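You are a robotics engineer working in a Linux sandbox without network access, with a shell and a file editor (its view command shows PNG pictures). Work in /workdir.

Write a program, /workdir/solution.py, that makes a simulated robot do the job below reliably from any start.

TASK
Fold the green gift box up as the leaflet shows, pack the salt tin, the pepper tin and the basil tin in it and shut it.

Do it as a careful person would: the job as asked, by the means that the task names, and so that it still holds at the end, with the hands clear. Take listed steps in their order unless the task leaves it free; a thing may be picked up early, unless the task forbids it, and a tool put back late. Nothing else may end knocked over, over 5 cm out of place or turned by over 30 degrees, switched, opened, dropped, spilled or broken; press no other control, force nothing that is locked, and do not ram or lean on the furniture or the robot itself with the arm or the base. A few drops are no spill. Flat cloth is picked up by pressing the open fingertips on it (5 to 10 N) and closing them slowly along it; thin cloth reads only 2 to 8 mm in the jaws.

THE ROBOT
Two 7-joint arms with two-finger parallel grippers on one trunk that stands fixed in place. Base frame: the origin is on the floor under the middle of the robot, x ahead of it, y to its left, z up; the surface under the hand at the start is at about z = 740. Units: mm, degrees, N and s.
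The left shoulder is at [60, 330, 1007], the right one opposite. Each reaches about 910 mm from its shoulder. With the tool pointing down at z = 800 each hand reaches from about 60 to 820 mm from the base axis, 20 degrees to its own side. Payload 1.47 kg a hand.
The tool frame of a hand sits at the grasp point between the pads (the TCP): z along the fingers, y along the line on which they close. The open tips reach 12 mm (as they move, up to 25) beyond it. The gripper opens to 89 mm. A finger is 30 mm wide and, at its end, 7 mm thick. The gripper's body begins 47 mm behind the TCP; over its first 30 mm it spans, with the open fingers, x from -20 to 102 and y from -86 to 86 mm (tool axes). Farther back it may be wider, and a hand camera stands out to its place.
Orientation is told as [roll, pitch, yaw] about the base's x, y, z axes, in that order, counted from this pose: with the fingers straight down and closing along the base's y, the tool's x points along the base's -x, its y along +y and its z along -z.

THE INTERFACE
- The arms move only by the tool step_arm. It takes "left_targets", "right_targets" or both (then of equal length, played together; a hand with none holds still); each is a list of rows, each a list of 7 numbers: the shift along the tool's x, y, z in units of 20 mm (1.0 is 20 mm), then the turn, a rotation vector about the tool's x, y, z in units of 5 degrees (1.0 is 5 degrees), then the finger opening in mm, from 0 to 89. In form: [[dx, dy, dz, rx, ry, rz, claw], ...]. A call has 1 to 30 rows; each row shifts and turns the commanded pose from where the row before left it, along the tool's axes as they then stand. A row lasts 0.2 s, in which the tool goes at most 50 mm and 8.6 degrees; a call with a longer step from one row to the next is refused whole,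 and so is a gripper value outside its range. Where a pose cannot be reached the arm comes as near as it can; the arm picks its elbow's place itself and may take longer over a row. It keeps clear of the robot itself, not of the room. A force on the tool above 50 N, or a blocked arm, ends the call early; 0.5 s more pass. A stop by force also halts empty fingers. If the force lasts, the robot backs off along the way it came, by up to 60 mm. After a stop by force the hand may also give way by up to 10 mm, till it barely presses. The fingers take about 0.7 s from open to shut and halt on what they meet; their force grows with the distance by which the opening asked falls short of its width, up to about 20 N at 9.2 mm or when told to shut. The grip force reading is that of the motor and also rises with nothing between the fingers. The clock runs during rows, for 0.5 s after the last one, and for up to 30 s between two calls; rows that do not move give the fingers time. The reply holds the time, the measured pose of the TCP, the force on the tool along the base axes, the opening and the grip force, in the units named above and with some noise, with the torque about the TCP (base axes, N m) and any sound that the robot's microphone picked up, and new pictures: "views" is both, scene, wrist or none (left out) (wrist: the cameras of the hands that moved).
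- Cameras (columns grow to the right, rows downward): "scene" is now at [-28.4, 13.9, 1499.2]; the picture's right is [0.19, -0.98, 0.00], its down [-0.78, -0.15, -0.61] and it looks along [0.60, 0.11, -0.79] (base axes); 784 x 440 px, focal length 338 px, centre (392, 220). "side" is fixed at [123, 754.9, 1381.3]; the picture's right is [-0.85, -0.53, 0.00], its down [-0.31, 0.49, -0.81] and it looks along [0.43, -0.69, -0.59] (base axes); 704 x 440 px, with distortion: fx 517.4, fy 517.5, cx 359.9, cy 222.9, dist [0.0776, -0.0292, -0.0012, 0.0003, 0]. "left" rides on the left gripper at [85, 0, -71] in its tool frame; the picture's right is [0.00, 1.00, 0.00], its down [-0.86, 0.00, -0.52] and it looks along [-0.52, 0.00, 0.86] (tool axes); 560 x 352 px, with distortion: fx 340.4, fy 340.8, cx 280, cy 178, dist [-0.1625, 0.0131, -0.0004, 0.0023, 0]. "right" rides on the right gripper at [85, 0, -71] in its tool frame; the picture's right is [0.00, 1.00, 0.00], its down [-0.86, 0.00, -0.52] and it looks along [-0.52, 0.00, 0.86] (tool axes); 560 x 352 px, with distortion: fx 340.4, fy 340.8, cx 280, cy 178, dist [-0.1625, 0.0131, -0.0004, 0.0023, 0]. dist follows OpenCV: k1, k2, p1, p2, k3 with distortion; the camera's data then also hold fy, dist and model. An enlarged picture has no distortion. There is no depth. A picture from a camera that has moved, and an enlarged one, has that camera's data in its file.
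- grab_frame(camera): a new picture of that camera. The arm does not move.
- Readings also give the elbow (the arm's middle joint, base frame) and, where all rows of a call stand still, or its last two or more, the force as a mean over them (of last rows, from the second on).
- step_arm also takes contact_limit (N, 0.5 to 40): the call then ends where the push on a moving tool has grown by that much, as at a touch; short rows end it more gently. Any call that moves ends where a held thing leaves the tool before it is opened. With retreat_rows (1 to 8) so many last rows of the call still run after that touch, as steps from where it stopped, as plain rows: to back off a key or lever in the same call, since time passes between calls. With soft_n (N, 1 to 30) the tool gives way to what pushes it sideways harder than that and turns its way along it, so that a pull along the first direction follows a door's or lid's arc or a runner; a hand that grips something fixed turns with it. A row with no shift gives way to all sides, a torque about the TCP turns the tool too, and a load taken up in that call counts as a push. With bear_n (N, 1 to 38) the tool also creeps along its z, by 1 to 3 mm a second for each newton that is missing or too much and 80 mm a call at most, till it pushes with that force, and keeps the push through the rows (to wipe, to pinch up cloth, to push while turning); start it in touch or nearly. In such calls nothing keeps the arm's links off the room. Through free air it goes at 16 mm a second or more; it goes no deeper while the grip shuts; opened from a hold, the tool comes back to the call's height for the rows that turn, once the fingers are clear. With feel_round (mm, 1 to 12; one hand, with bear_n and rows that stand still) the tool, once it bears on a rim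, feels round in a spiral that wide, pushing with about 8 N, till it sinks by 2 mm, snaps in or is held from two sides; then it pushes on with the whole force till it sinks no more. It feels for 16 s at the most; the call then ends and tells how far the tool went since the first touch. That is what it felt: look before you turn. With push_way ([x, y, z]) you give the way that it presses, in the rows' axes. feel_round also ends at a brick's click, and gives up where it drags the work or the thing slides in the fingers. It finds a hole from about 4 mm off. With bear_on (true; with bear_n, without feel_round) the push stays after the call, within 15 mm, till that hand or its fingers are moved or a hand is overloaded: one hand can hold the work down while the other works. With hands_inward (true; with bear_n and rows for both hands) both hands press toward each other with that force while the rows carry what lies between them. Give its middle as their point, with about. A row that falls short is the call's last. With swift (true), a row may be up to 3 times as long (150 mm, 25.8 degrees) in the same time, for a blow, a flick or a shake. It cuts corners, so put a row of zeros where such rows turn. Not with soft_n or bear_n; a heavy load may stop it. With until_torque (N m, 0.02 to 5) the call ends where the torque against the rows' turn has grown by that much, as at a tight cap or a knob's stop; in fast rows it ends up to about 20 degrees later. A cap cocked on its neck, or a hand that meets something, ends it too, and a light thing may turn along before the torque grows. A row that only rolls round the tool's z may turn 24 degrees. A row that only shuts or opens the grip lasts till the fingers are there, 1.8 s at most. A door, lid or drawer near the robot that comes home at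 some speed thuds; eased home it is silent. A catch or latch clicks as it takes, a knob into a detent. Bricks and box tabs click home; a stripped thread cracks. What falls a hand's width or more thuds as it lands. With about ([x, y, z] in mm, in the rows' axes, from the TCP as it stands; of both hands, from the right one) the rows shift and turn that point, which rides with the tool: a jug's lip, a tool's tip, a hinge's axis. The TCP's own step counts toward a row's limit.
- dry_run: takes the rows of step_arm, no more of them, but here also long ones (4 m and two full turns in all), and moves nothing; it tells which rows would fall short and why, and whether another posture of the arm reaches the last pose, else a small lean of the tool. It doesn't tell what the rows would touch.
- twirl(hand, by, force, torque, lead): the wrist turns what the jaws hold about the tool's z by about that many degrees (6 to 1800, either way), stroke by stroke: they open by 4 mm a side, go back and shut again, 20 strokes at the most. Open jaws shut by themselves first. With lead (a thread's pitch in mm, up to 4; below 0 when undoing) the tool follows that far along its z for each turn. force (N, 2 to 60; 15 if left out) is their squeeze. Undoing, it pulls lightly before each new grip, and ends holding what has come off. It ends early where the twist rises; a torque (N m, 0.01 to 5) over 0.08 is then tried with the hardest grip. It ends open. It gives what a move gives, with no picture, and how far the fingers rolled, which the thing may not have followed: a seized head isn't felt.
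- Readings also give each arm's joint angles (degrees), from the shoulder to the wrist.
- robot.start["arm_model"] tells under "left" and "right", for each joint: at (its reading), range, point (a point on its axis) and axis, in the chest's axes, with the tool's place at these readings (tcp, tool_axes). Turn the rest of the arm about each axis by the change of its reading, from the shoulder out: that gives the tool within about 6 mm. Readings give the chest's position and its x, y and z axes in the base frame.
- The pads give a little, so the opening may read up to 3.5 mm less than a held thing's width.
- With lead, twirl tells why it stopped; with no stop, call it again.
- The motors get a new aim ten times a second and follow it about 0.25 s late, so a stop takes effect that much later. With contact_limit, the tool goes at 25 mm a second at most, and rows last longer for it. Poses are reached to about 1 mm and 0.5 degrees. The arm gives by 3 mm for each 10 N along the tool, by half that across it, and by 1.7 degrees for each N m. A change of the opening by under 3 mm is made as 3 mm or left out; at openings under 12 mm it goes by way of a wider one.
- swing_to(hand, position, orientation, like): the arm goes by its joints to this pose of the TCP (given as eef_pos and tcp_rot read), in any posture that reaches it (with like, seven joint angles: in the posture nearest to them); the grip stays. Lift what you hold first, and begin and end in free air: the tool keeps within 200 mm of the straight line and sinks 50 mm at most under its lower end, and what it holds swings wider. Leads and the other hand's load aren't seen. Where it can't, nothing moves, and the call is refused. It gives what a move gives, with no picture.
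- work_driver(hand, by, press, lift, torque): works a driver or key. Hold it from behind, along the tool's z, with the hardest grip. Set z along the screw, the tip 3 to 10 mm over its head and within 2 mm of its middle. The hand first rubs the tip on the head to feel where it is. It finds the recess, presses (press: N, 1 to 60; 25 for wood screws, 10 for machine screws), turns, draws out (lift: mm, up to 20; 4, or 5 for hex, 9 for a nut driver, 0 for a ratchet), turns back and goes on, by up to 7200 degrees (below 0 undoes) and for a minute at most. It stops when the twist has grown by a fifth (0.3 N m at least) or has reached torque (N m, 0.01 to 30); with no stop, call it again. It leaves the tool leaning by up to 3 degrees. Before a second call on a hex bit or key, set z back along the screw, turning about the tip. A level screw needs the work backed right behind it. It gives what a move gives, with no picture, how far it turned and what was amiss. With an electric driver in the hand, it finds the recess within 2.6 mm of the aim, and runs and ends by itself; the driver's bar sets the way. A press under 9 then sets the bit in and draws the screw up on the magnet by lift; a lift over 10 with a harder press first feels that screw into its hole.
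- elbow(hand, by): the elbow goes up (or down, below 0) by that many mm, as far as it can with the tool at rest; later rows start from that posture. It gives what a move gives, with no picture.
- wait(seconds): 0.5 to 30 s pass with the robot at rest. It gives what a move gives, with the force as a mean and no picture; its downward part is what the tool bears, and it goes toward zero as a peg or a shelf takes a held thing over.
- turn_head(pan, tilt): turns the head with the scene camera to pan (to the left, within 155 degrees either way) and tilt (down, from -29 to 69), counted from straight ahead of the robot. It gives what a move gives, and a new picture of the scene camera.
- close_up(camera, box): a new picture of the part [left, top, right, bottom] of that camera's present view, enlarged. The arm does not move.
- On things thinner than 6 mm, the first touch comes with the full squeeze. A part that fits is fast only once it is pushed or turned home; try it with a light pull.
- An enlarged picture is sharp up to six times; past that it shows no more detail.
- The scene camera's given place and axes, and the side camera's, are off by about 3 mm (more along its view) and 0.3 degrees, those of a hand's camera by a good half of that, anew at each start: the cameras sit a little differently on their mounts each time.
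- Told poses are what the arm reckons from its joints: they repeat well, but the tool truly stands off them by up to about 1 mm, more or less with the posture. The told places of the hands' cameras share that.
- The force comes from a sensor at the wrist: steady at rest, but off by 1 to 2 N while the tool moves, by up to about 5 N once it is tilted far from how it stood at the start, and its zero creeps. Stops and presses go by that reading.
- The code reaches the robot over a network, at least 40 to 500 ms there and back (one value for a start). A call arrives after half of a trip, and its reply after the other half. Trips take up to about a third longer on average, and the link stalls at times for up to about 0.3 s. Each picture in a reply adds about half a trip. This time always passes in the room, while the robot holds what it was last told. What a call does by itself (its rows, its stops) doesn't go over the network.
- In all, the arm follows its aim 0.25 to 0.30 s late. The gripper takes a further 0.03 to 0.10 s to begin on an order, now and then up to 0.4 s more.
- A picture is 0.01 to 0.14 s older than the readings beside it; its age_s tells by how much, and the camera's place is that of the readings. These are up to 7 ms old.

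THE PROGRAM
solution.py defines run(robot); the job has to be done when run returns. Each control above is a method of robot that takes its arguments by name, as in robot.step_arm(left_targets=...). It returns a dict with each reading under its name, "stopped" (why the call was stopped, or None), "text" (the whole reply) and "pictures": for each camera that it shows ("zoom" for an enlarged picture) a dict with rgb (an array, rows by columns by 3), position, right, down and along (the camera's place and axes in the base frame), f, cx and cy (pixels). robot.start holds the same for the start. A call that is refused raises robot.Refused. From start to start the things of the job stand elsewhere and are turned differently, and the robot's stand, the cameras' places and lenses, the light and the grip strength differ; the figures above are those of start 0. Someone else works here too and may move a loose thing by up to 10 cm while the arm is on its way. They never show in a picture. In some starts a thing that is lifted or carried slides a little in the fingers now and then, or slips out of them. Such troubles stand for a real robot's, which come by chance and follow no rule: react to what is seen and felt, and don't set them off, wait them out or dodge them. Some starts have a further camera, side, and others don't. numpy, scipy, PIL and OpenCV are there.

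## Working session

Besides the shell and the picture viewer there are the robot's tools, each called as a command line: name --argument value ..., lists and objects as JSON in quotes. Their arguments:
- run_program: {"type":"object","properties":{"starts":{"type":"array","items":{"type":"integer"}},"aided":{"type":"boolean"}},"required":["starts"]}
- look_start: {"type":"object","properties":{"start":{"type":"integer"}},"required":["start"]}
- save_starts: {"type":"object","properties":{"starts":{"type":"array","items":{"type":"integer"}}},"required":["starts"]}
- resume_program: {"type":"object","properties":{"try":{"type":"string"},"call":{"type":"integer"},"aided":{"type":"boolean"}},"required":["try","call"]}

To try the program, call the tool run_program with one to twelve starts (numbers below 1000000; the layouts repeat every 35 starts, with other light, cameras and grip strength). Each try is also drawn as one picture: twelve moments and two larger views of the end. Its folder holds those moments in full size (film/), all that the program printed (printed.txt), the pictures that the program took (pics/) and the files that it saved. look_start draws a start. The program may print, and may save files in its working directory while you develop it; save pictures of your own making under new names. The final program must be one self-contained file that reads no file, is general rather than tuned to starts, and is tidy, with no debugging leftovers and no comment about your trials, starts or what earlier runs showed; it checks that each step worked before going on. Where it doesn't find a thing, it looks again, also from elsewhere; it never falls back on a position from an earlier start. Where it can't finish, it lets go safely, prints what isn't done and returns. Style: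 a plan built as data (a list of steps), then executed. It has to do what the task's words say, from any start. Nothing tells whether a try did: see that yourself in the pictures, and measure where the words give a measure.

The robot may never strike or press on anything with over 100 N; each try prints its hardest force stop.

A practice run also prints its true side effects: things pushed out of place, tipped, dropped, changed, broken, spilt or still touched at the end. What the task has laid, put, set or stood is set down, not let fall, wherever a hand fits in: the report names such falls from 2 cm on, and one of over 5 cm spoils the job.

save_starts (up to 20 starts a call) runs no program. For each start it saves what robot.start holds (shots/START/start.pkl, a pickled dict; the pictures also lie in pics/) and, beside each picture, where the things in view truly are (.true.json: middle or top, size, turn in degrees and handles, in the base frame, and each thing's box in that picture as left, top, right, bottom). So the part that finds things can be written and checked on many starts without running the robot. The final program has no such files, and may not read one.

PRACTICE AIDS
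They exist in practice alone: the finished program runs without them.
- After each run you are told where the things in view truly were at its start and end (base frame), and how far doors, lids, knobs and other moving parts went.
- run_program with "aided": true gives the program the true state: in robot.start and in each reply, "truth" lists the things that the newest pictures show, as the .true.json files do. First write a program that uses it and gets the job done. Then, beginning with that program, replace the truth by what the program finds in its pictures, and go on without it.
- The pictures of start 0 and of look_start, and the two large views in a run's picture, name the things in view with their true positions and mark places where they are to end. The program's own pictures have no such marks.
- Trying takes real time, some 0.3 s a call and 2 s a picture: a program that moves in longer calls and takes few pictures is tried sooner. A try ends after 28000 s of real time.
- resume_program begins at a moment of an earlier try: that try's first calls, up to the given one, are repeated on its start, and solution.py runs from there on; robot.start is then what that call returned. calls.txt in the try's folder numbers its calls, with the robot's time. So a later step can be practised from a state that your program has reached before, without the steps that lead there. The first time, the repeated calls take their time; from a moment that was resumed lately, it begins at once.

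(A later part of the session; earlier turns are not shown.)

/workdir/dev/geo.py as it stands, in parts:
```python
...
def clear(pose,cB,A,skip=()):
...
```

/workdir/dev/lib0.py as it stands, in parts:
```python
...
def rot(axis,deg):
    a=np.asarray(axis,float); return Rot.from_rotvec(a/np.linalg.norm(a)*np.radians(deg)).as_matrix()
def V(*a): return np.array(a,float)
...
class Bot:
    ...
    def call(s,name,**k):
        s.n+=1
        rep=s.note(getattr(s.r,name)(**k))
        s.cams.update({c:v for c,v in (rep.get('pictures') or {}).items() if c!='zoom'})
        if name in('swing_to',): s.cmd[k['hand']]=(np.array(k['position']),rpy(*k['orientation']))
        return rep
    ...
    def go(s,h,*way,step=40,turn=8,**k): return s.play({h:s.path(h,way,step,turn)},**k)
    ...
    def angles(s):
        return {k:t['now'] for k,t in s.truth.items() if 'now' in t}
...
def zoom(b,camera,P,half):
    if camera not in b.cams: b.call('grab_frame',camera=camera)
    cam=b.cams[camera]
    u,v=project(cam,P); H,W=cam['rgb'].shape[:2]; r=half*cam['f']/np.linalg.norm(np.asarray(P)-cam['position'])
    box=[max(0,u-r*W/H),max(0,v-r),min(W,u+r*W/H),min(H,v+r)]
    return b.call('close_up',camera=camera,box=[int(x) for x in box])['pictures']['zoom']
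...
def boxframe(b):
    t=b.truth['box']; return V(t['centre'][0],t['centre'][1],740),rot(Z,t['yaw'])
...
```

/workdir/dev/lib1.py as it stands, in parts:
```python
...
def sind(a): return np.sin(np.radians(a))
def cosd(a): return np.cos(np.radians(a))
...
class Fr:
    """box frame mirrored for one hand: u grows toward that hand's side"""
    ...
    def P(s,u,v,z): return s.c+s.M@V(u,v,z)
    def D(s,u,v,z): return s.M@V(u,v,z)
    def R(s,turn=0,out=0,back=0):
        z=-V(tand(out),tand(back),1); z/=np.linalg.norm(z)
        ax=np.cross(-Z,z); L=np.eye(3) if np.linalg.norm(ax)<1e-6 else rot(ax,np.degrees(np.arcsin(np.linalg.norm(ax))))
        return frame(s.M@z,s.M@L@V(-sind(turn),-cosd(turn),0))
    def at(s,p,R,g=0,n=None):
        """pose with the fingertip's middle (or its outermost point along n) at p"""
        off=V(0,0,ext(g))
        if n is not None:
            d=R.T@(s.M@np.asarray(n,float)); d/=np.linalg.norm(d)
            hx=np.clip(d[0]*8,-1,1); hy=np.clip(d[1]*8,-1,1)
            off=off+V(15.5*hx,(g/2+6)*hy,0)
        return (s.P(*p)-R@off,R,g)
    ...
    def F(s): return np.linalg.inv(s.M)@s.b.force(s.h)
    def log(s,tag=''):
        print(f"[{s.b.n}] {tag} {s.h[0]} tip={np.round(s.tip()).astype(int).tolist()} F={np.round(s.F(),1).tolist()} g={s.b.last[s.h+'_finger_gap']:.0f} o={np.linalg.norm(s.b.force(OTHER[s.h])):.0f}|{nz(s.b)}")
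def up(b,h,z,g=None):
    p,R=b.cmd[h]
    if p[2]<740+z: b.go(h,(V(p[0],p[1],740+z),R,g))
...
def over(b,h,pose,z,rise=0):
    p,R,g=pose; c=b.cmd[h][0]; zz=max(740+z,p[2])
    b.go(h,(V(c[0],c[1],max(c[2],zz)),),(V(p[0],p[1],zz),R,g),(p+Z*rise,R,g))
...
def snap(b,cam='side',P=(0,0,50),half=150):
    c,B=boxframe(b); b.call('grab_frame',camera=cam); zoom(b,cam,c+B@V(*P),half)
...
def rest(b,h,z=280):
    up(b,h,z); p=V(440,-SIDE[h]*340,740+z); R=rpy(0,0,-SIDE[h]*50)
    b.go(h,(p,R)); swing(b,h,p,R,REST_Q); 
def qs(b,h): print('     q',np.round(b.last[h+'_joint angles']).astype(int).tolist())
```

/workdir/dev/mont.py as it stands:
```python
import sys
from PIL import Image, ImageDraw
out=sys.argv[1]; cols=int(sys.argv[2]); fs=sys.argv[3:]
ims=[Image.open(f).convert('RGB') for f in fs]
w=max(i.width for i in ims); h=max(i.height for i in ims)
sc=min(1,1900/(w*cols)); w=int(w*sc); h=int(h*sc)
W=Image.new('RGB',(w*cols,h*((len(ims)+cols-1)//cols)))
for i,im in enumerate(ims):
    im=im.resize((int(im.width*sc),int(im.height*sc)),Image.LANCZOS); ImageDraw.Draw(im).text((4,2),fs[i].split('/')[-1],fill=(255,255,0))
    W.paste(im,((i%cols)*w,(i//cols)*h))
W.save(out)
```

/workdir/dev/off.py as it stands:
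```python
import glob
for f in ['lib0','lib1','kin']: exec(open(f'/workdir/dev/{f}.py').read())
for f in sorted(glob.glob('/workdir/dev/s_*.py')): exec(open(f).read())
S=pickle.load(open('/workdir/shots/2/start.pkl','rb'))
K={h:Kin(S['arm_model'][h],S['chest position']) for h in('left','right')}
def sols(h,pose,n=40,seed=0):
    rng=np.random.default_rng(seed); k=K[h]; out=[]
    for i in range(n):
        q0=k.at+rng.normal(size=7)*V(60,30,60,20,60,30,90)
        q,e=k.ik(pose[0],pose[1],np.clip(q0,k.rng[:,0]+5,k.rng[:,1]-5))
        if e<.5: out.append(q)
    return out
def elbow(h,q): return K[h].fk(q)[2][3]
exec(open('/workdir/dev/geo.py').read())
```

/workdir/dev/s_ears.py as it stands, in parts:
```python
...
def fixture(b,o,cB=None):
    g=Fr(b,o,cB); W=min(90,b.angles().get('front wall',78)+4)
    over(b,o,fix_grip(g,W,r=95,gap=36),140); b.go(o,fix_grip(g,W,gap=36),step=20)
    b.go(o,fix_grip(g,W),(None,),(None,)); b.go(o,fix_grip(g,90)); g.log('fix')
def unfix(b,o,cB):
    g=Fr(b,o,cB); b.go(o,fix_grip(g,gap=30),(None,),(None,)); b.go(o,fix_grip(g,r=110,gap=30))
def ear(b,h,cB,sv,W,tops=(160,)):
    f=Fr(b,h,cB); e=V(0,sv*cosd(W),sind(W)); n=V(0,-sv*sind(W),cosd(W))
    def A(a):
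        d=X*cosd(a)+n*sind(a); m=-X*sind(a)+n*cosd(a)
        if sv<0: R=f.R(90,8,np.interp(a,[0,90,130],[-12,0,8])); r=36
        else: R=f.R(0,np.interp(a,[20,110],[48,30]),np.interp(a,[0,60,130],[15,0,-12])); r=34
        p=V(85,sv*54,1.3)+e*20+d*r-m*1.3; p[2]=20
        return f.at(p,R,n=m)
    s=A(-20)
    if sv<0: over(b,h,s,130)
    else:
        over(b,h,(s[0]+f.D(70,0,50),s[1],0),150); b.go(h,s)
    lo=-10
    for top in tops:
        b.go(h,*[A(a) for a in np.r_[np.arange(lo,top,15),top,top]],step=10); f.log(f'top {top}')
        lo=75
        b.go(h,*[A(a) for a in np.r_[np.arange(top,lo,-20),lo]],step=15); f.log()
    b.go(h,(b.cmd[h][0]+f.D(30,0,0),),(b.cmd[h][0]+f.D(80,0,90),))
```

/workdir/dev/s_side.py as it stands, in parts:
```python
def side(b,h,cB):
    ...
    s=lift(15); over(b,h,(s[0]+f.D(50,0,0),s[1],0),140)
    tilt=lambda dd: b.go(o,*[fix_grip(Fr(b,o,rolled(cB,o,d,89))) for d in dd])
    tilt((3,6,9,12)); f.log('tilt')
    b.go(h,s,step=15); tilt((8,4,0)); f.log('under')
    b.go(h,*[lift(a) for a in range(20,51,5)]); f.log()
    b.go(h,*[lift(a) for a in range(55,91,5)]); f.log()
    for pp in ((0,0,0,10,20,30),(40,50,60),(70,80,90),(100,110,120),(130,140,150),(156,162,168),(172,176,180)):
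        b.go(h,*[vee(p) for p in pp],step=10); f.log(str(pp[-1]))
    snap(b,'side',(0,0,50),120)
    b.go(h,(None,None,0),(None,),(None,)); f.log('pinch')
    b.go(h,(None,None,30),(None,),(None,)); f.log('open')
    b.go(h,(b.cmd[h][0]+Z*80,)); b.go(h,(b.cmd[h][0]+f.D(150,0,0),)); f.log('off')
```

```bash
cd /workdir; python3 - <<'EOF'
s=open('/workdir/dev/s_ears.py').read()
s=s[:s.index('def ear(')]+'''def ear_pose(f,sv,W,a):
    e=V(0,sv*cosd(W),sind(W)); n=V(0,-sv*sind(W),cosd(W))
    d=X*cosd(a)+n*sind(a); m=-X*sind(a)+n*cosd(a)
    if sv<0: R=f.R(90,8,np.interp(a,[0,90,130],[-12,0,8])); r=36
    else: R=f.R(30,np.interp(a,[20,50],[50,35]),-22); r=36
    p=V(85,sv*54,1.3)+e*20+d*r-m*1.3; p[2]=20
    return f.at(p,R,n=m)
def ear(b,h,cB,sv,W,top=158):
    f=Fr(b,h,cB); A=lambda a: ear_pose(f,sv,W,a)
    lo=-48 if sv<0 else -25; s=A(lo)
    if sv<0: over(b,h,s,130)
    else:
        over(b,h,(s[0]+f.D(60,0,30),s[1],0),170); b.go(h,s)
    qs(b,h)
    b.go(h,*[A(a) for a in np.r_[np.arange(lo,top,12),top]],step=12); b.call('wait',seconds=8); f.log(f'top {top}'); qs(b,h)
    b.go(h,*[A(a) for a in np.r_[np.arange(top,75,-15),75]],step=15); f.log()
    b.go(h,(b.cmd[h][0]+f.D(30,0,0),),(b.cmd[h][0]+f.D(80,0,90),))
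def nudge(b,h,cB):
    f=Fr(b,h,cB); R=f.R(90,15,0)
    over(b,h,f.at((20,150,190),R),290); b.go(h,f.at((20,25,190),R),step=15); f.log('nudge'); b.go(h,f.at((20,80,190),R),step=10); up(b,h,290); f.log()
'''
open('/workdir/dev/s_ears.py','w').write(s)
EOF
cat > dev/t5.py <<'EOF'
exec(open('/workdir/dev/off.py').read())
cB=(V(500,0,740),rot(Z,-90)); f=Fr(None,'right',cB)
for a in range(-25,160,15):
    print(a,[clear(ear_pose(f,1,80,a),cB,dict(fw=90,bw=W,l=7,rfe=-24,rbe=max(a,0)),skip=[('rbe','tip')])[0] for W in(68,82)],clear(ear_pose(f,-1,90,a),cB,dict(fw=90,bw=75,l=7,rbe=88,rfe=max(a,-24)),skip=[('rfe','tip')])[:2])
EOF
python3 dev/t5.py
cat > dev/e19.py <<'EOF'
def run(robot):
    b=Bot(robot); b.call('grab_frame',camera='scene'); cB=boxframe(b); W=b.angles().get('back wall',80)
    for h in ('right','left'):
        o=OTHER[h]
        fixture(b,o,cB); ear(b,h,cB,1,W); ear(b,h,cB,-1,90); W-=8
        if h=='right': rest(b,h); unfix(b,o,cB); rest(b,o)
    nudge(b,'left',cB); rest(b,'left')
    side(b,'left',cB)
    snap(b,'scene',(0,0,50),150)
EOF
cat dev/lib0.py dev/lib1.py dev/s_*.py dev/e19.py > solution.py; sed -i "s/snap(b,'side',(0,0,50),120)/b.call('grab_frame',camera=o)/" solution.py dev/s_side.py; tail -1 runs/035_start2/calls.txt
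```

```text
-25 [(6, 'rlw', 'link1'), (10, 'rbe', 'kn-1')] [(4, 'rfe', 'kn1'), (14, 'fw', 'kn1')]
-10 [(12, 'rlw', 'link1'), (10, 'rlw', 'body')] [(2, 'rfe', 'kn1'), (7, 'fw', 'tip1')]
5 [(14, 'riw', 'link-1'), (11, 'rlw', 'link1')] [(5, 'rfe', 'kn1'), (13, 'row', 'tip-1')]
20 [(11, 'riw', 'link-1'), (11, 'riw', 'link-1')] [(8, 'rfe', 'kn1'), (11, 'row', 'tip-1')]
35 [(7, 'row', 'tip-1'), (7, 'row', 'tip-1')] [(8, 'rfe', 'kn1'), (12, 'row', 'tip-1')]
50 [(10, 'row', 'tip-1'), (8, 'rbe', 'kn1')] [(8, 'rfe', 'kn1'), (11, 'rfe', 'kn-1')]
65 [(10, 'row', 'tip-1'), (9, 'rlw', 'body')] [(8, 'rfe', 'kn1'), (9, 'rfe', 'kn-1')]
80 [(10, 'rfe', 'cam'), (10, 'rfe', 'cam')] [(7, 'rfe', 'kn-1'), (7, 'rfe', 'kn1')]
95 [(6, 'rfe', 'cam'), (6, 'rfe', 'cam')] [(4, 'rfe', 'kn-1'), (10, 'rfe', 'kn1')]
110 [(5, 'rfe', 'cam'), (5, 'rfe', 'cam')] [(3, 'rfe', 'kn-1'), (6, 'rbe', 'link1')]
125 [(10, 'base', 'tip-1'), (10, 'base', 'tip-1')] [(2, 'rbe', 'link1'), (2, 'rfe', 'kn-1')]
140 [(10, 'base', 'tip-1'), (10, 'base', 'tip-1')] [(1, 'rbe', 'link1'), (1, 'rfe', 'kn-1')]
155 [(9, 'fw', 'cam'), (9, 'fw', 'cam')] [(0, 'rfe', 'kn-1'), (2, 'rbe', 'link1')]
81 189.4 s swing_to
```

resume_program --try "035_start2" --call 81 --aided true

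```text
start 2: the program crashed; ended at 340 s after 57 calls; force stops 0; side effects: gift box front is still touched; gift box left side is still touched; gift box left inner is still touched; picture: runs/036_start2/film.png
truly, at the start (base frame, mm): green gift box middle [588.0, 30.0, 741.0], turned -173.0 degrees; salt tin middle [536.0, 240.0, 749.0], turned -74.0 degrees; green gift box inside top [589.0, 26.0, 743.0], turned -173.0 degrees; pepper tin middle [542.0, -304.0, 749.0], turned 0.0 degrees; basil tin middle [553.0, -385.0, 749.0], turned 28.0 degrees; green gift box right lid wing middle [509.0, -151.0, 741.0], turned to 0.0 degrees (shut 90.0, open 0.0); green gift box right front ear middle [470.0, 100.0, 741.0], turned to -0.0 degrees (shut 90.0, open 0.0); green gift box right back ear middle [490.0, -67.0, 741.0], turned to 0.0 degrees (shut 90.0, open 0.0); green gift box right outer wall middle [469.0, 15.0, 741.0], turned to -0.0 degrees (shut 90.0, open 0.0); green gift box right wall top middle [434.0, 11.0, 741.0], turned to 0.0 degrees (shut 90.0, open 0.0); green gift box front wall middle [578.0, 114.0, 741.0], turned to 0.0 degrees (shut 90.0, open 0.0); green gift box right inner wall middle [400.0, 7.0, 741.0], turned to 0.0 degrees (shut 90.0, open 0.0); green gift box lid middle [609.0, -139.0, 741.0], turned to -0.0 degrees (shut 90.0, open 0.0); green gift box tuck flap middle [619.0, -218.0, 741.0], turned to -0.0 degrees (shut 90.0, open 0.0); green gift box back wall middle [599.0, -55.0, 741.0], turned to -0.0 degrees (shut 90.0, open 0.0); green gift box left front ear middle [686.0, 126.0, 741.0], turned to -0.0 degrees (shut 90.0, open 0.0)
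truly, at the end (base frame, mm): green gift box middle [484.0, -1.0, 742.0], turned -88.0 degrees; salt tin middle [484.0, 210.0, 749.0], turned -142.0 degrees; green gift box inside top [488.0, 0.0, 743.0], turned -88.0 degrees; pepper tin middle [542.0, -304.0, 749.0], turned 0.0 degrees; basil tin middle [553.0, -385.0, 749.0], turned 28.0 degrees; green gift box left wall top middle [480.0, 85.0, 806.0], turned to 62.1 degrees (shut 90.0, open 0.0); green gift box left inner wall middle [481.0, 75.0, 778.0], turned to 104.8 degrees (shut 90.0, open 0.0); green gift box left outer wall middle [480.0, 88.0, 773.0], turned to 89.3 degrees (shut 90.0, open 0.0); green gift box left front ear middle [450.0, 83.0, 772.0], turned to 89.5 degrees (shut 90.0, open 0.0); green gift box left back ear middle [517.0, 86.0, 776.0], turned to 89.3 degrees (shut 90.0, open 0.0); green gift box right front ear middle [456.0, -83.0, 772.0], turned to 97.7 degrees (shut 90.0, open 0.0); green gift box front wall middle [430.0, -3.0, 773.0], turned to 89.7 degrees (shut 90.0, open 0.0); green gift box left lid wing middle [548.0, 102.0, 856.0], turned to 0.5 degrees (shut 90.0, open 0.0); green gift box right back ear middle [523.0, -84.0, 776.0], turned to 89.3 degrees (shut 90.0, open 0.0); green gift box back wall middle [543.0, 2.0, 773.0], turned to 79.3 degrees (shut 90.0, open 0.0); green gift box right outer wall middle [488.0, -120.0, 742.0], turned to 0.6 degrees (shut 90.0, open 0.0)
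truly, parts that move: green gift box right lid wing turns from 90 (shut) to 0 (open) degrees: 0 at the start, -3.2 to 1.8 on the way, 1.4 at the end; green gift box right front ear turns from 90 (shut) to 0 (open) degrees: -0 at the start, -45.3 to 164.6 on the way, 97.7 at the end; green gift box right back ear turns from 90 (shut) to 0 (open) degrees: 0 at the start, -3.6 to 152.7 on the way, 89.3 at the end; green gift box right outer wall turns from 90 (shut) to 0 (open) degrees: -0 at the start, -0 to 11.8 on the way, 0.6 at the end; green gift box right wall top turns from 90 (shut) to 0 (open) degrees: 0 at the start, 0 to 0.3 on the way, 0.3 at the end; green gift box front wall turns from 90 (shut) to 0 (open) degrees: 0 at the start, 0 to 151.2 on the way, 89.7 at the end; green gift box right inner wall turns from 90 (shut) to 0 (open) degrees: 0 at the start, 0 to 0 on the way, -0 at the end; green gift box lid turns from 90 (shut) to 0 (open) degrees: -0 at the start, -0.2 to 23 on the way, 8.3 at the end
e=90 rfe=98 @484,-1,-88,0
[41] nudge l tip=[21, 25, 191] F=[-0.4, 0.1, -0.3] g=0 o=1|bw=92 fw=92 lbe=93 lfe=94 l=12 rbe=90 rfe=98 @483,-1,-88,2
[43]  l tip=[21, 80, 266] F=[0.1, -0.5, -1.5] g=0 o=0|bw=81 fw=90 lbe=93 lfe=94 l=8 rbe=90 rfe=98 @484,-1,-88,0
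[47] tilt l tip=[249, 3, 21] F=[-0.1, 0.1, 23.4] g=0 o=1|bw=79 fw=90 lbe=93 lfe=94 l=8 rbe=89 rfe=98 row=12 @484,-4,-88,12
[49] under l tip=[204, 5, 21] F=[7.1, -0.1, 23.4] g=0 o=2|bw=78 fw=90 lbe=93 lfe=94 liw=6 low=14 lwt=7 l=8 rbe=89 rfe=98 @483,-2,-88,0
[50]  l tip=[161, 0, 76] F=[0.6, 0.0, -1.1] g=0 o=2|bw=78 fw=90 lbe=93 lfe=94 liw=7 low=46 lwt=8 l=8 rbe=89 rfe=98 @484,-2,-88,0
[51]  l tip=[94, 0, 99] F=[0.7, -0.4, -0.3] g=0 o=2|bw=78 fw=90 lbe=93 lfe=94 liw=5 low=85 lwt=5 l=8 rbe=89 rfe=98 @484,-2,-88,0
[52] 30 l tip=[92, 0, 66] F=[2.3, 0.5, 1.2] g=70 o=3|bw=78 fw=90 lbe=93 lfe=94 liw=11 low=90 lwt=13 l=8 rbe=89 rfe=98 @484,-3,-88,0
[53] 60 l tip=[74, 0, 59] F=[2.5, 0.3, 0.8] g=70 o=4|bw=78 fw=90 lbe=93 lfe=95 liw=13 low=91 lwt=40 l=8 rbe=89 rfe=98 @484,-3,-88,0
[54] 90 l tip=[70, 0, 51] F=[0.9, 0.0, 2.4] g=58 o=1|bw=78 fw=90 lbe=95 lfe=94 liw=16 low=90 lwt=66 l=8 rbe=89 rfe=98 @484,-2,-88,0
[55] 120 l tip=[71, 0, 42] F=[-0.2, -0.3, 2.7] g=44 o=1|bw=79 fw=90 lbe=97 lfe=94 liw=44 low=90 lwt=72 l=8 rbe=89 rfe=98 @484,-2,-88,0
[56] 150 l tip=[77, 0, 34] F=[-0.1, -1.1, 2.1] g=24 o=2|bw=79 fw=90 lbe=93 lfe=94 liw=86 low=90 lwt=67 l=8 rbe=89 rfe=98 @484,-2,-88,0
Traceback (most recent call last):
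  File "solution.py", line 364, in run
    side(b,'left',cB)
    ~~~~^^^^^^^^^^^^^
  File "solution.py", line 352, in side
    b.go(h,*[vee(p) for p in pp],step=10); f.log(str(pp[-1]))
    ~~~~^^^^^^^^^^^^^^^^^^^^^^^^^^^^^^^^^
  File "solution.py", line 65, in go
    def go(s,h,*way,step=40,turn=8,**k): return s.play({h:s.path(h,way,step,turn)},**k)
                                                ~~~~~~^^^^^^^^^^^^^^^^^^^^^^^^^^^^^^^^^
  File "solution.py", line 60, in play
    if rep['stopped'] and 'as much as was asked' not in rep['stopped']: raise RuntimeError(rep['stopped'])
                                                                        ^^^^^^^^^^^^^^^^^^^^^^^^^^^^^^^^^^
RuntimeError: stopped in row 3 (left hand): the held thing left the tool; the commanded pose is now the measured one
```

```bash
cd /workdir; sed -i "s/if rep\['stopped'\] and 'as much as was asked' not in rep\['stopped'\]: raise/if rep['stopped'] and 'as much as was asked' not in rep['stopped'] and 'held thing' not in rep['stopped']: raise/" dev/lib0.py
cat > dev/e20.py <<'EOF'
def run(robot):
    b=Bot(robot); b.gap['right']=0; h='left'; b.call('grab_frame',camera='scene'); cB=boxframe(b); f=Fr(b,h,cB); f.log()
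    R=f.R(0,0,0)
    for u,g in ((81,14),(82,10),(83,6),(84,0)):
        b.go(h,f.at((u,0,36),R,g),(None,),(None,),step=5); f.log(); 
    b.call('grab_frame',camera='right'); zoom(b,'right',f.P(80,0,35),60)
    b.go(h,f.at((84,0,30),R,0),(None,),(None,),step=2); f.log('down')
    b.go(h,f.at((84,0,24),R,0),(None,),(None,),step=2); f.log('down')
    b.go(h,(None,None,30),(None,),(None,)); f.log('open')
    b.go(h,(b.cmd[h][0]+Z*80,)); f.log()
EOF
cat dev/lib0.py dev/lib1.py dev/s_*.py dev/e20.py > solution.py; tail -1 runs/036_start2/calls.txt
```

```text
138 340.1 s step_arm
```

resume_program --try "036_start2" --call 138 --aided true

```text
start 2: the program ran to its end; ended at 355 s after 11 calls; force stops 0; side effects: gift box front is still touched; picture: runs/037_start2/film.png
truly, at the start (base frame, mm): green gift box middle [588.0, 30.0, 741.0], turned -173.0 degrees; salt tin middle [536.0, 240.0, 749.0], turned -74.0 degrees; green gift box inside top [589.0, 26.0, 743.0], turned -173.0 degrees; pepper tin middle [542.0, -304.0, 749.0], turned 0.0 degrees; basil tin middle [553.0, -385.0, 749.0], turned 28.0 degrees; green gift box right lid wing middle [509.0, -151.0, 741.0], turned to 0.0 degrees (shut 90.0, open 0.0); green gift box right front ear middle [470.0, 100.0, 741.0], turned to -0.0 degrees (shut 90.0, open 0.0); green gift box right back ear middle [490.0, -67.0, 741.0], turned to 0.0 degrees (shut 90.0, open 0.0); green gift box right outer wall middle [469.0, 15.0, 741.0], turned to -0.0 degrees (shut 90.0, open 0.0); green gift box right wall top middle [434.0, 11.0, 741.0], turned to 0.0 degrees (shut 90.0, open 0.0); green gift box front wall middle [578.0, 114.0, 741.0], turned to 0.0 degrees (shut 90.0, open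 0.0); green gift box right inner wall middle [400.0, 7.0, 741.0], turned to 0.0 degrees (shut 90.0, open 0.0); green gift box lid middle [609.0, -139.0, 741.0], turned to -0.0 degrees (shut 90.0, open 0.0); green gift box tuck flap middle [619.0, -218.0, 741.0], turned to -0.0 degrees (shut 90.0, open 0.0); green gift box back wall middle [599.0, -55.0, 741.0], turned to -0.0 degrees (shut 90.0, open 0.0); green gift box left front ear middle [686.0, 126.0, 741.0], turned to -0.0 degrees (shut 90.0, open 0.0)
truly, at the end (base frame, mm): green gift box middle [484.0, -1.0, 742.0], turned -88.0 degrees; salt tin middle [484.0, 210.0, 749.0], turned -142.0 degrees; green gift box inside top [488.0, -1.0, 743.0], turned -88.0 degrees; basil tin middle [553.0, -385.0, 749.0], turned 28.0 degrees; green gift box right front ear middle [456.0, -83.0, 772.0], turned to 97.7 degrees (shut 90.0, open 0.0); green gift box front wall middle [430.0, -3.0, 773.0], turned to 89.7 degrees (shut 90.0, open 0.0); green gift box left inner wall middle [480.0, 98.0, 809.0], turned to 70.6 degrees (shut 90.0, open 0.0); green gift box left lid wing middle [547.0, 102.0, 856.0], turned to 0.5 degrees (shut 90.0, open 0.0); green gift box left wall top middle [479.0, 127.0, 795.0], turned to 37.0 degrees (shut 90.0, open 0.0); green gift box left back ear middle [516.0, 87.0, 775.0], turned to 87.6 degrees (shut 90.0, open 0.0); green gift box right back ear middle [523.0, -84.0, 775.0], turned to 89.3 degrees (shut 90.0, open 0.0); green gift box left front ear middle [450.0, 83.0, 772.0], turned to 89.9 degrees (shut 90.0, open 0.0); green gift box left outer wall middle [480.0, 107.0, 766.0], turned to 51.8 degrees (shut 90.0, open 0.0); green gift box right outer wall middle [488.0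, -121.0, 742.0], turned to 0.7 degrees (shut 90.0, open 0.0); green gift box lid middle [551.0, 2.0, 856.0], turned to 8.0 degrees (shut 90.0, open 0.0); green gift box back wall middle [543.0, 2.0, 773.0], turned to 79.7 degrees (shut 90.0, open 0.0)
truly, parts that move: green gift box right lid wing turns from 90 (shut) to 0 (open) degrees: 0 at the start, 0 to 1.5 on the way, 1.4 at the end; green gift box right front ear turns from 90 (shut) to 0 (open) degrees: -0 at the start, -23.9 to 164.6 on the way, 97.7 at the end; green gift box right back ear turns from 90 (shut) to 0 (open) degrees: 0 at the start, -1.1 to 152.7 on the way, 89.3 at the end; green gift box right outer wall turns from 90 (shut) to 0 (open) degrees: -0 at the start, -0 to 11.8 on the way, 0.7 at the end; green gift box right wall top turns from 90 (shut) to 0 (open) degrees: 0 at the start, 0 to 0.3 on the way, 0.3 at the end; green gift box front wall turns from 90 (shut) to 0 (open) degrees: 0 at the start, 0 to 92.1 on the way, 89.7 at the end; green gift box right inner wall turns from 90 (shut) to 0 (open) degrees: 0 at the start, 0 to 0 on the way, -0 at the end; green gift box lid turns from 90 (shut) to 0 (open) degrees: -0 at the start, -0 to 11.8 on the way, 8 at the end
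[1]  l tip=[82, -1, 30] F=[-1.7, -0.9, 0.0] g=17 o=1|bw=79 fw=90 lbe=89 lfe=90 liw=105 low=89 lwt=62 l=8 rbe=89 rfe=98 @484,-1,-88,0
[2]  l tip=[82, 0, 35] F=[2.3, -1.1, -1.8] g=14 o=3|bw=80 fw=91 lbe=90 lfe=90 liw=117 low=90 lwt=54 l=8 rbe=89 rfe=98 @485,-1,-88,1
[3]  l tip=[83, 1, 35] F=[2.8, -0.7, -2.0] g=11 o=4|bw=80 fw=91 lbe=90 lfe=90 liw=121 low=90 lwt=56 l=8 rbe=89 rfe=98 @485,-2,-88,1
[4]  l tip=[84, 0, 35] F=[2.7, -0.7, -2.4] g=9 o=4|bw=80 fw=91 lbe=90 lfe=90 liw=121 low=90 lwt=58 l=8 rbe=89 rfe=98 @485,-2,-88,1
[5]  l tip=[85, 0, 35] F=[2.0, -1.0, -1.9] g=9 o=3|bw=80 fw=91 lbe=90 lfe=90 liw=120 low=90 lwt=59 l=8 rbe=89 rfe=98 @484,-1,-88,1
[8] down l tip=[84, 1, 34] F=[3.5, -2.2, 6.6] g=9 o=3|bw=80 fw=91 lbe=90 lfe=90 liw=120 low=90 lwt=60 l=8 rbe=89 rfe=98 @484,-2,-89,0
[9] down l tip=[84, 1, 32] F=[6.6, -3.7, 15.6] g=9 o=3|bw=80 fw=91 lbe=90 lfe=90 liw=119 low=90 lwt=61 l=8 rbe=89 rfe=98 @484,-2,-89,0
[10] open l tip=[84, 1, 32] F=[-1.6, -0.1, -0.3] g=30 o=2|bw=80 fw=90 lbe=89 lfe=90 liw=104 low=89 lwt=54 l=8 rbe=89 rfe=98 @483,0,-88,0
[11]  l tip=[84, 1, 104] F=[0.2, -0.3, -0.5] g=30 o=1|bw=80 fw=90 lbe=88 lfe=90 liw=71 low=52 lwt=37 l=8 rbe=89 rfe=98 @484,-1,-88,0
```

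```bash
cd /workdir; ls runs/037_start2/pics; python3 dev/mont.py pics/m.png 2 runs/037_start2/pics/*right.png runs/037_start2/pics/*zoom.png
```

```text
180_scene.json
180_scene.png
185_right.json
185_right.png
186_zoom.json
186_zoom.png
```

View /workdir/pics/m.png

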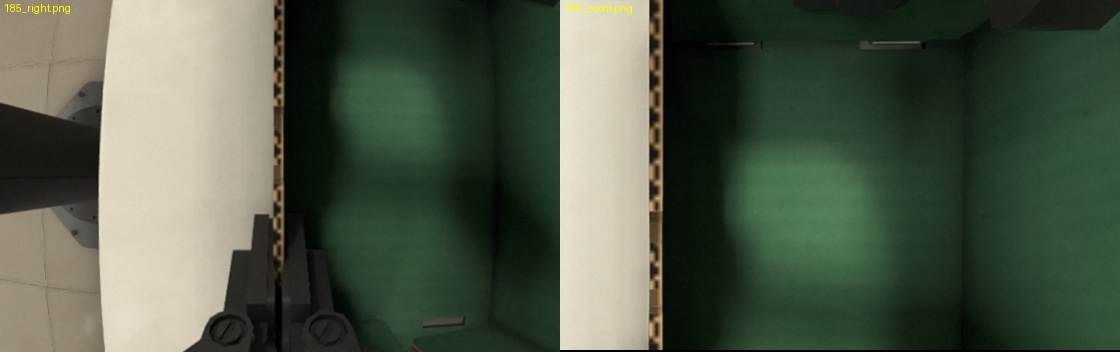

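```bash
cd /workdir; cat > dev/e21.py <<'EOF'
def run(robot):
    b=Bot(robot); b.gap={'left':0,'right':0}; h='left'; b.call('grab_frame',camera='scene'); cB=boxframe(b); f=Fr(b,h,cB); f.log()
    R=f.R(0,0,0)
    for z in (30,25,21,17,13,9):
        b.go(h,f.at((84.5,0,z),R,0),(None,),(None,),step=2); f.log(); 
        if f.F()[2]>38: break
    b.go(h,(None,None,30),(None,),(None,)); f.log('open')
    b.go(h,(b.cmd[h][0]+Z*80,)); f.log()
EOF
cat dev/lib0.py dev/lib1.py dev/s_*.py dev/e21.py > solution.py; sed -n 139,146p runs/037_start2/calls.txt
```

```text
139 340.3 s grab_frame
140 342.4 s step_arm
141 343.8 s step_arm
142 345.1 s step_arm
143 346.4 s step_arm
144 346.6 s grab_frame
145 346.9 s close_up
146 348.7 s step_arm
```

resume_program --try "037_start2" --call 143 --aided true

```text
start 2: the program ran to its end; ended at 360 s after 9 calls; force stops 0; side effects: gift box front is still touched; picture: runs/038_start2/film.png
truly, at the start (base frame, mm): green gift box middle [588.0, 30.0, 741.0], turned -173.0 degrees; salt tin middle [536.0, 240.0, 749.0], turned -74.0 degrees; green gift box inside top [589.0, 26.0, 743.0], turned -173.0 degrees; pepper tin middle [542.0, -304.0, 749.0], turned 0.0 degrees; basil tin middle [553.0, -385.0, 749.0], turned 28.0 degrees; green gift box right lid wing middle [509.0, -151.0, 741.0], turned to 0.0 degrees (shut 90.0, open 0.0); green gift box right front ear middle [470.0, 100.0, 741.0], turned to -0.0 degrees (shut 90.0, open 0.0); green gift box right back ear middle [490.0, -67.0, 741.0], turned to 0.0 degrees (shut 90.0, open 0.0); green gift box right outer wall middle [469.0, 15.0, 741.0], turned to -0.0 degrees (shut 90.0, open 0.0); green gift box right wall top middle [434.0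, 11.0, 741.0], turned to 0.0 degrees (shut 90.0, open 0.0); green gift box front wall middle [578.0, 114.0, 741.0], turned to 0.0 degrees (shut 90.0, open 0.0); green gift box right inner wall middle [400.0, 7.0, 741.0], turned to 0.0 degrees (shut 90.0, open 0.0); green gift box lid middle [609.0, -139.0, 741.0], turned to -0.0 degrees (shut 90.0, open 0.0); green gift box tuck flap middle [619.0, -218.0, 741.0], turned to -0.0 degrees (shut 90.0, open 0.0); green gift box back wall middle [599.0, -55.0, 741.0], turned to -0.0 degrees (shut 90.0, open 0.0); green gift box left front ear middle [686.0, 126.0, 741.0], turned to -0.0 degrees (shut 90.0, open 0.0)
truly, at the end (base frame, mm): green gift box middle [484.0, -1.0, 742.0], turned -88.0 degrees; salt tin middle [484.0, 210.0, 749.0], turned -142.0 degrees; green gift box inside top [488.0, -1.0, 743.0], turned -88.0 degrees; pepper tin middle [542.0, -304.0, 749.0], turned 0.0 degrees; basil tin middle [553.0, -385.0, 749.0], turned 28.0 degrees; green gift box left inner wall middle [480.0, 98.0, 809.0], turned to 70.6 degrees (shut 90.0, open 0.0); green gift box right front ear middle [456.0, -83.0, 772.0], turned to 97.7 degrees (shut 90.0, open 0.0); green gift box front wall middle [430.0, -3.0, 773.0], turned to 89.7 degrees (shut 90.0, open 0.0); green gift box left lid wing middle [547.0, 102.0, 856.0], turned to 0.5 degrees (shut 90.0, open 0.0); green gift box left wall top middle [479.0, 127.0, 795.0], turned to 37.2 degrees (shut 90.0, open 0.0); green gift box left back ear middle [516.0, 86.0, 775.0], turned to 87.6 degrees (shut 90.0, open 0.0); green gift box left front ear middle [450.0, 83.0, 772.0], turned to 89.5 degrees (shut 90.0, open 0.0); green gift box left outer wall middle [480.0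, 107.0, 766.0], turned to 51.8 degrees (shut 90.0, open 0.0); green gift box right back ear middle [523.0, -85.0, 775.0], turned to 89.3 degrees (shut 90.0, open 0.0); green gift box right outer wall middle [488.0, -121.0, 742.0], turned to 0.7 degrees (shut 90.0, open 0.0); green gift box lid middle [550.0, 2.0, 856.0], turned to 8.0 degrees (shut 90.0, open 0.0)
truly, parts that move: green gift box right lid wing turns from 90 (shut) to 0 (open) degrees: 0 at the start, 0 to 0 on the way, 0 at the end; green gift box right front ear turns from 90 (shut) to 0 (open) degrees: -0 at the start, -0 to 97.7 on the way, 97.7 at the end; green gift box right back ear turns from 90 (shut) to 0 (open) degrees: 0 at the start, 0 to 89.3 on the way, 89.3 at the end; green gift box right outer wall turns from 90 (shut) to 0 (open) degrees: -0 at the start, -0 to 0.8 on the way, 0.7 at the end; green gift box right wall top turns from 90 (shut) to 0 (open) degrees: 0 at the start, 0 to 0 on the way, 0 at the end; green gift box front wall turns from 90 (shut) to 0 (open) degrees: 0 at the start, 0 to 90.9 on the way, 89.7 at the end; green gift box right inner wall turns from 90 (shut) to 0 (open) degrees: 0 at the start, 0 to 0 on the way, 0 at the end; green gift box lid turns from 90 (shut) to 0 (open) degrees: -0 at the start, -0 to 8.2 on the way, 8 at the end
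[1]  l tip=[84, 0, 35] F=[2.0, -1.0, -1.9] g=9 o=3|bw=80 fw=91 lfe=90 liw=120 low=90 lwt=59 l=8 rbe=89 rfe=98 @484,-1,-88,1
[2]  l tip=[84, 1, 34] F=[3.1, -1.8, 6.5] g=9 o=3|bw=80 fw=91 lfe=90 liw=120 low=90 lwt=60 l=8 rbe=89 rfe=98 @484,-2,-89,1
[3]  l tip=[84, 1, 33] F=[5.6, -4.5, 14.5] g=10 o=3|bw=80 fw=91 lfe=90 liw=119 low=90 lwt=60 l=8 rbe=89 rfe=98 @484,-2,-89,0
[4]  l tip=[84, 2, 30] F=[6.8, -3.4, 17.7] g=9 o=3|bw=80 fw=90 lfe=90 liw=119 low=90 lwt=61 l=8 rbe=89 rfe=98 @484,-2,-89,0
[5]  l tip=[83, 2, 30] F=[10.5, -6.7, 27.7] g=9 o=4|bw=80 fw=90 lfe=90 liw=119 low=90 lwt=61 l=8 rbe=89 rfe=98 @484,-2,-89,0
[6]  l tip=[83, 2, 30] F=[13.2, -9.1, 35.5] g=9 o=4|bw=81 fw=90 lfe=90 liw=118 low=90 lwt=61 l=8 rbe=89 rfe=98 @484,-2,-88,0
[7]  l tip=[83, 3, 27] F=[13.3, -7.9, 35.8] g=9 o=4|bw=81 fw=90 lfe=90 liw=117 low=90 lwt=62 l=8 rbe=89 rfe=98 @485,-3,-88,0
[8] open l tip=[84, 2, 26] F=[-1.4, 0.2, -0.4] g=30 o=1|bw=81 fw=90 lfe=90 liw=106 low=89 lwt=56 l=8 rbe=89 rfe=98 @483,0,-88,0
[9]  l tip=[84, 0, 90] F=[-0.2, -0.6, -0.5] g=30 o=1|bw=80 fw=90 lfe=90 liw=71 low=52 lwt=37 l=8 rbe=89 rfe=98 @484,-1,-88,0
```

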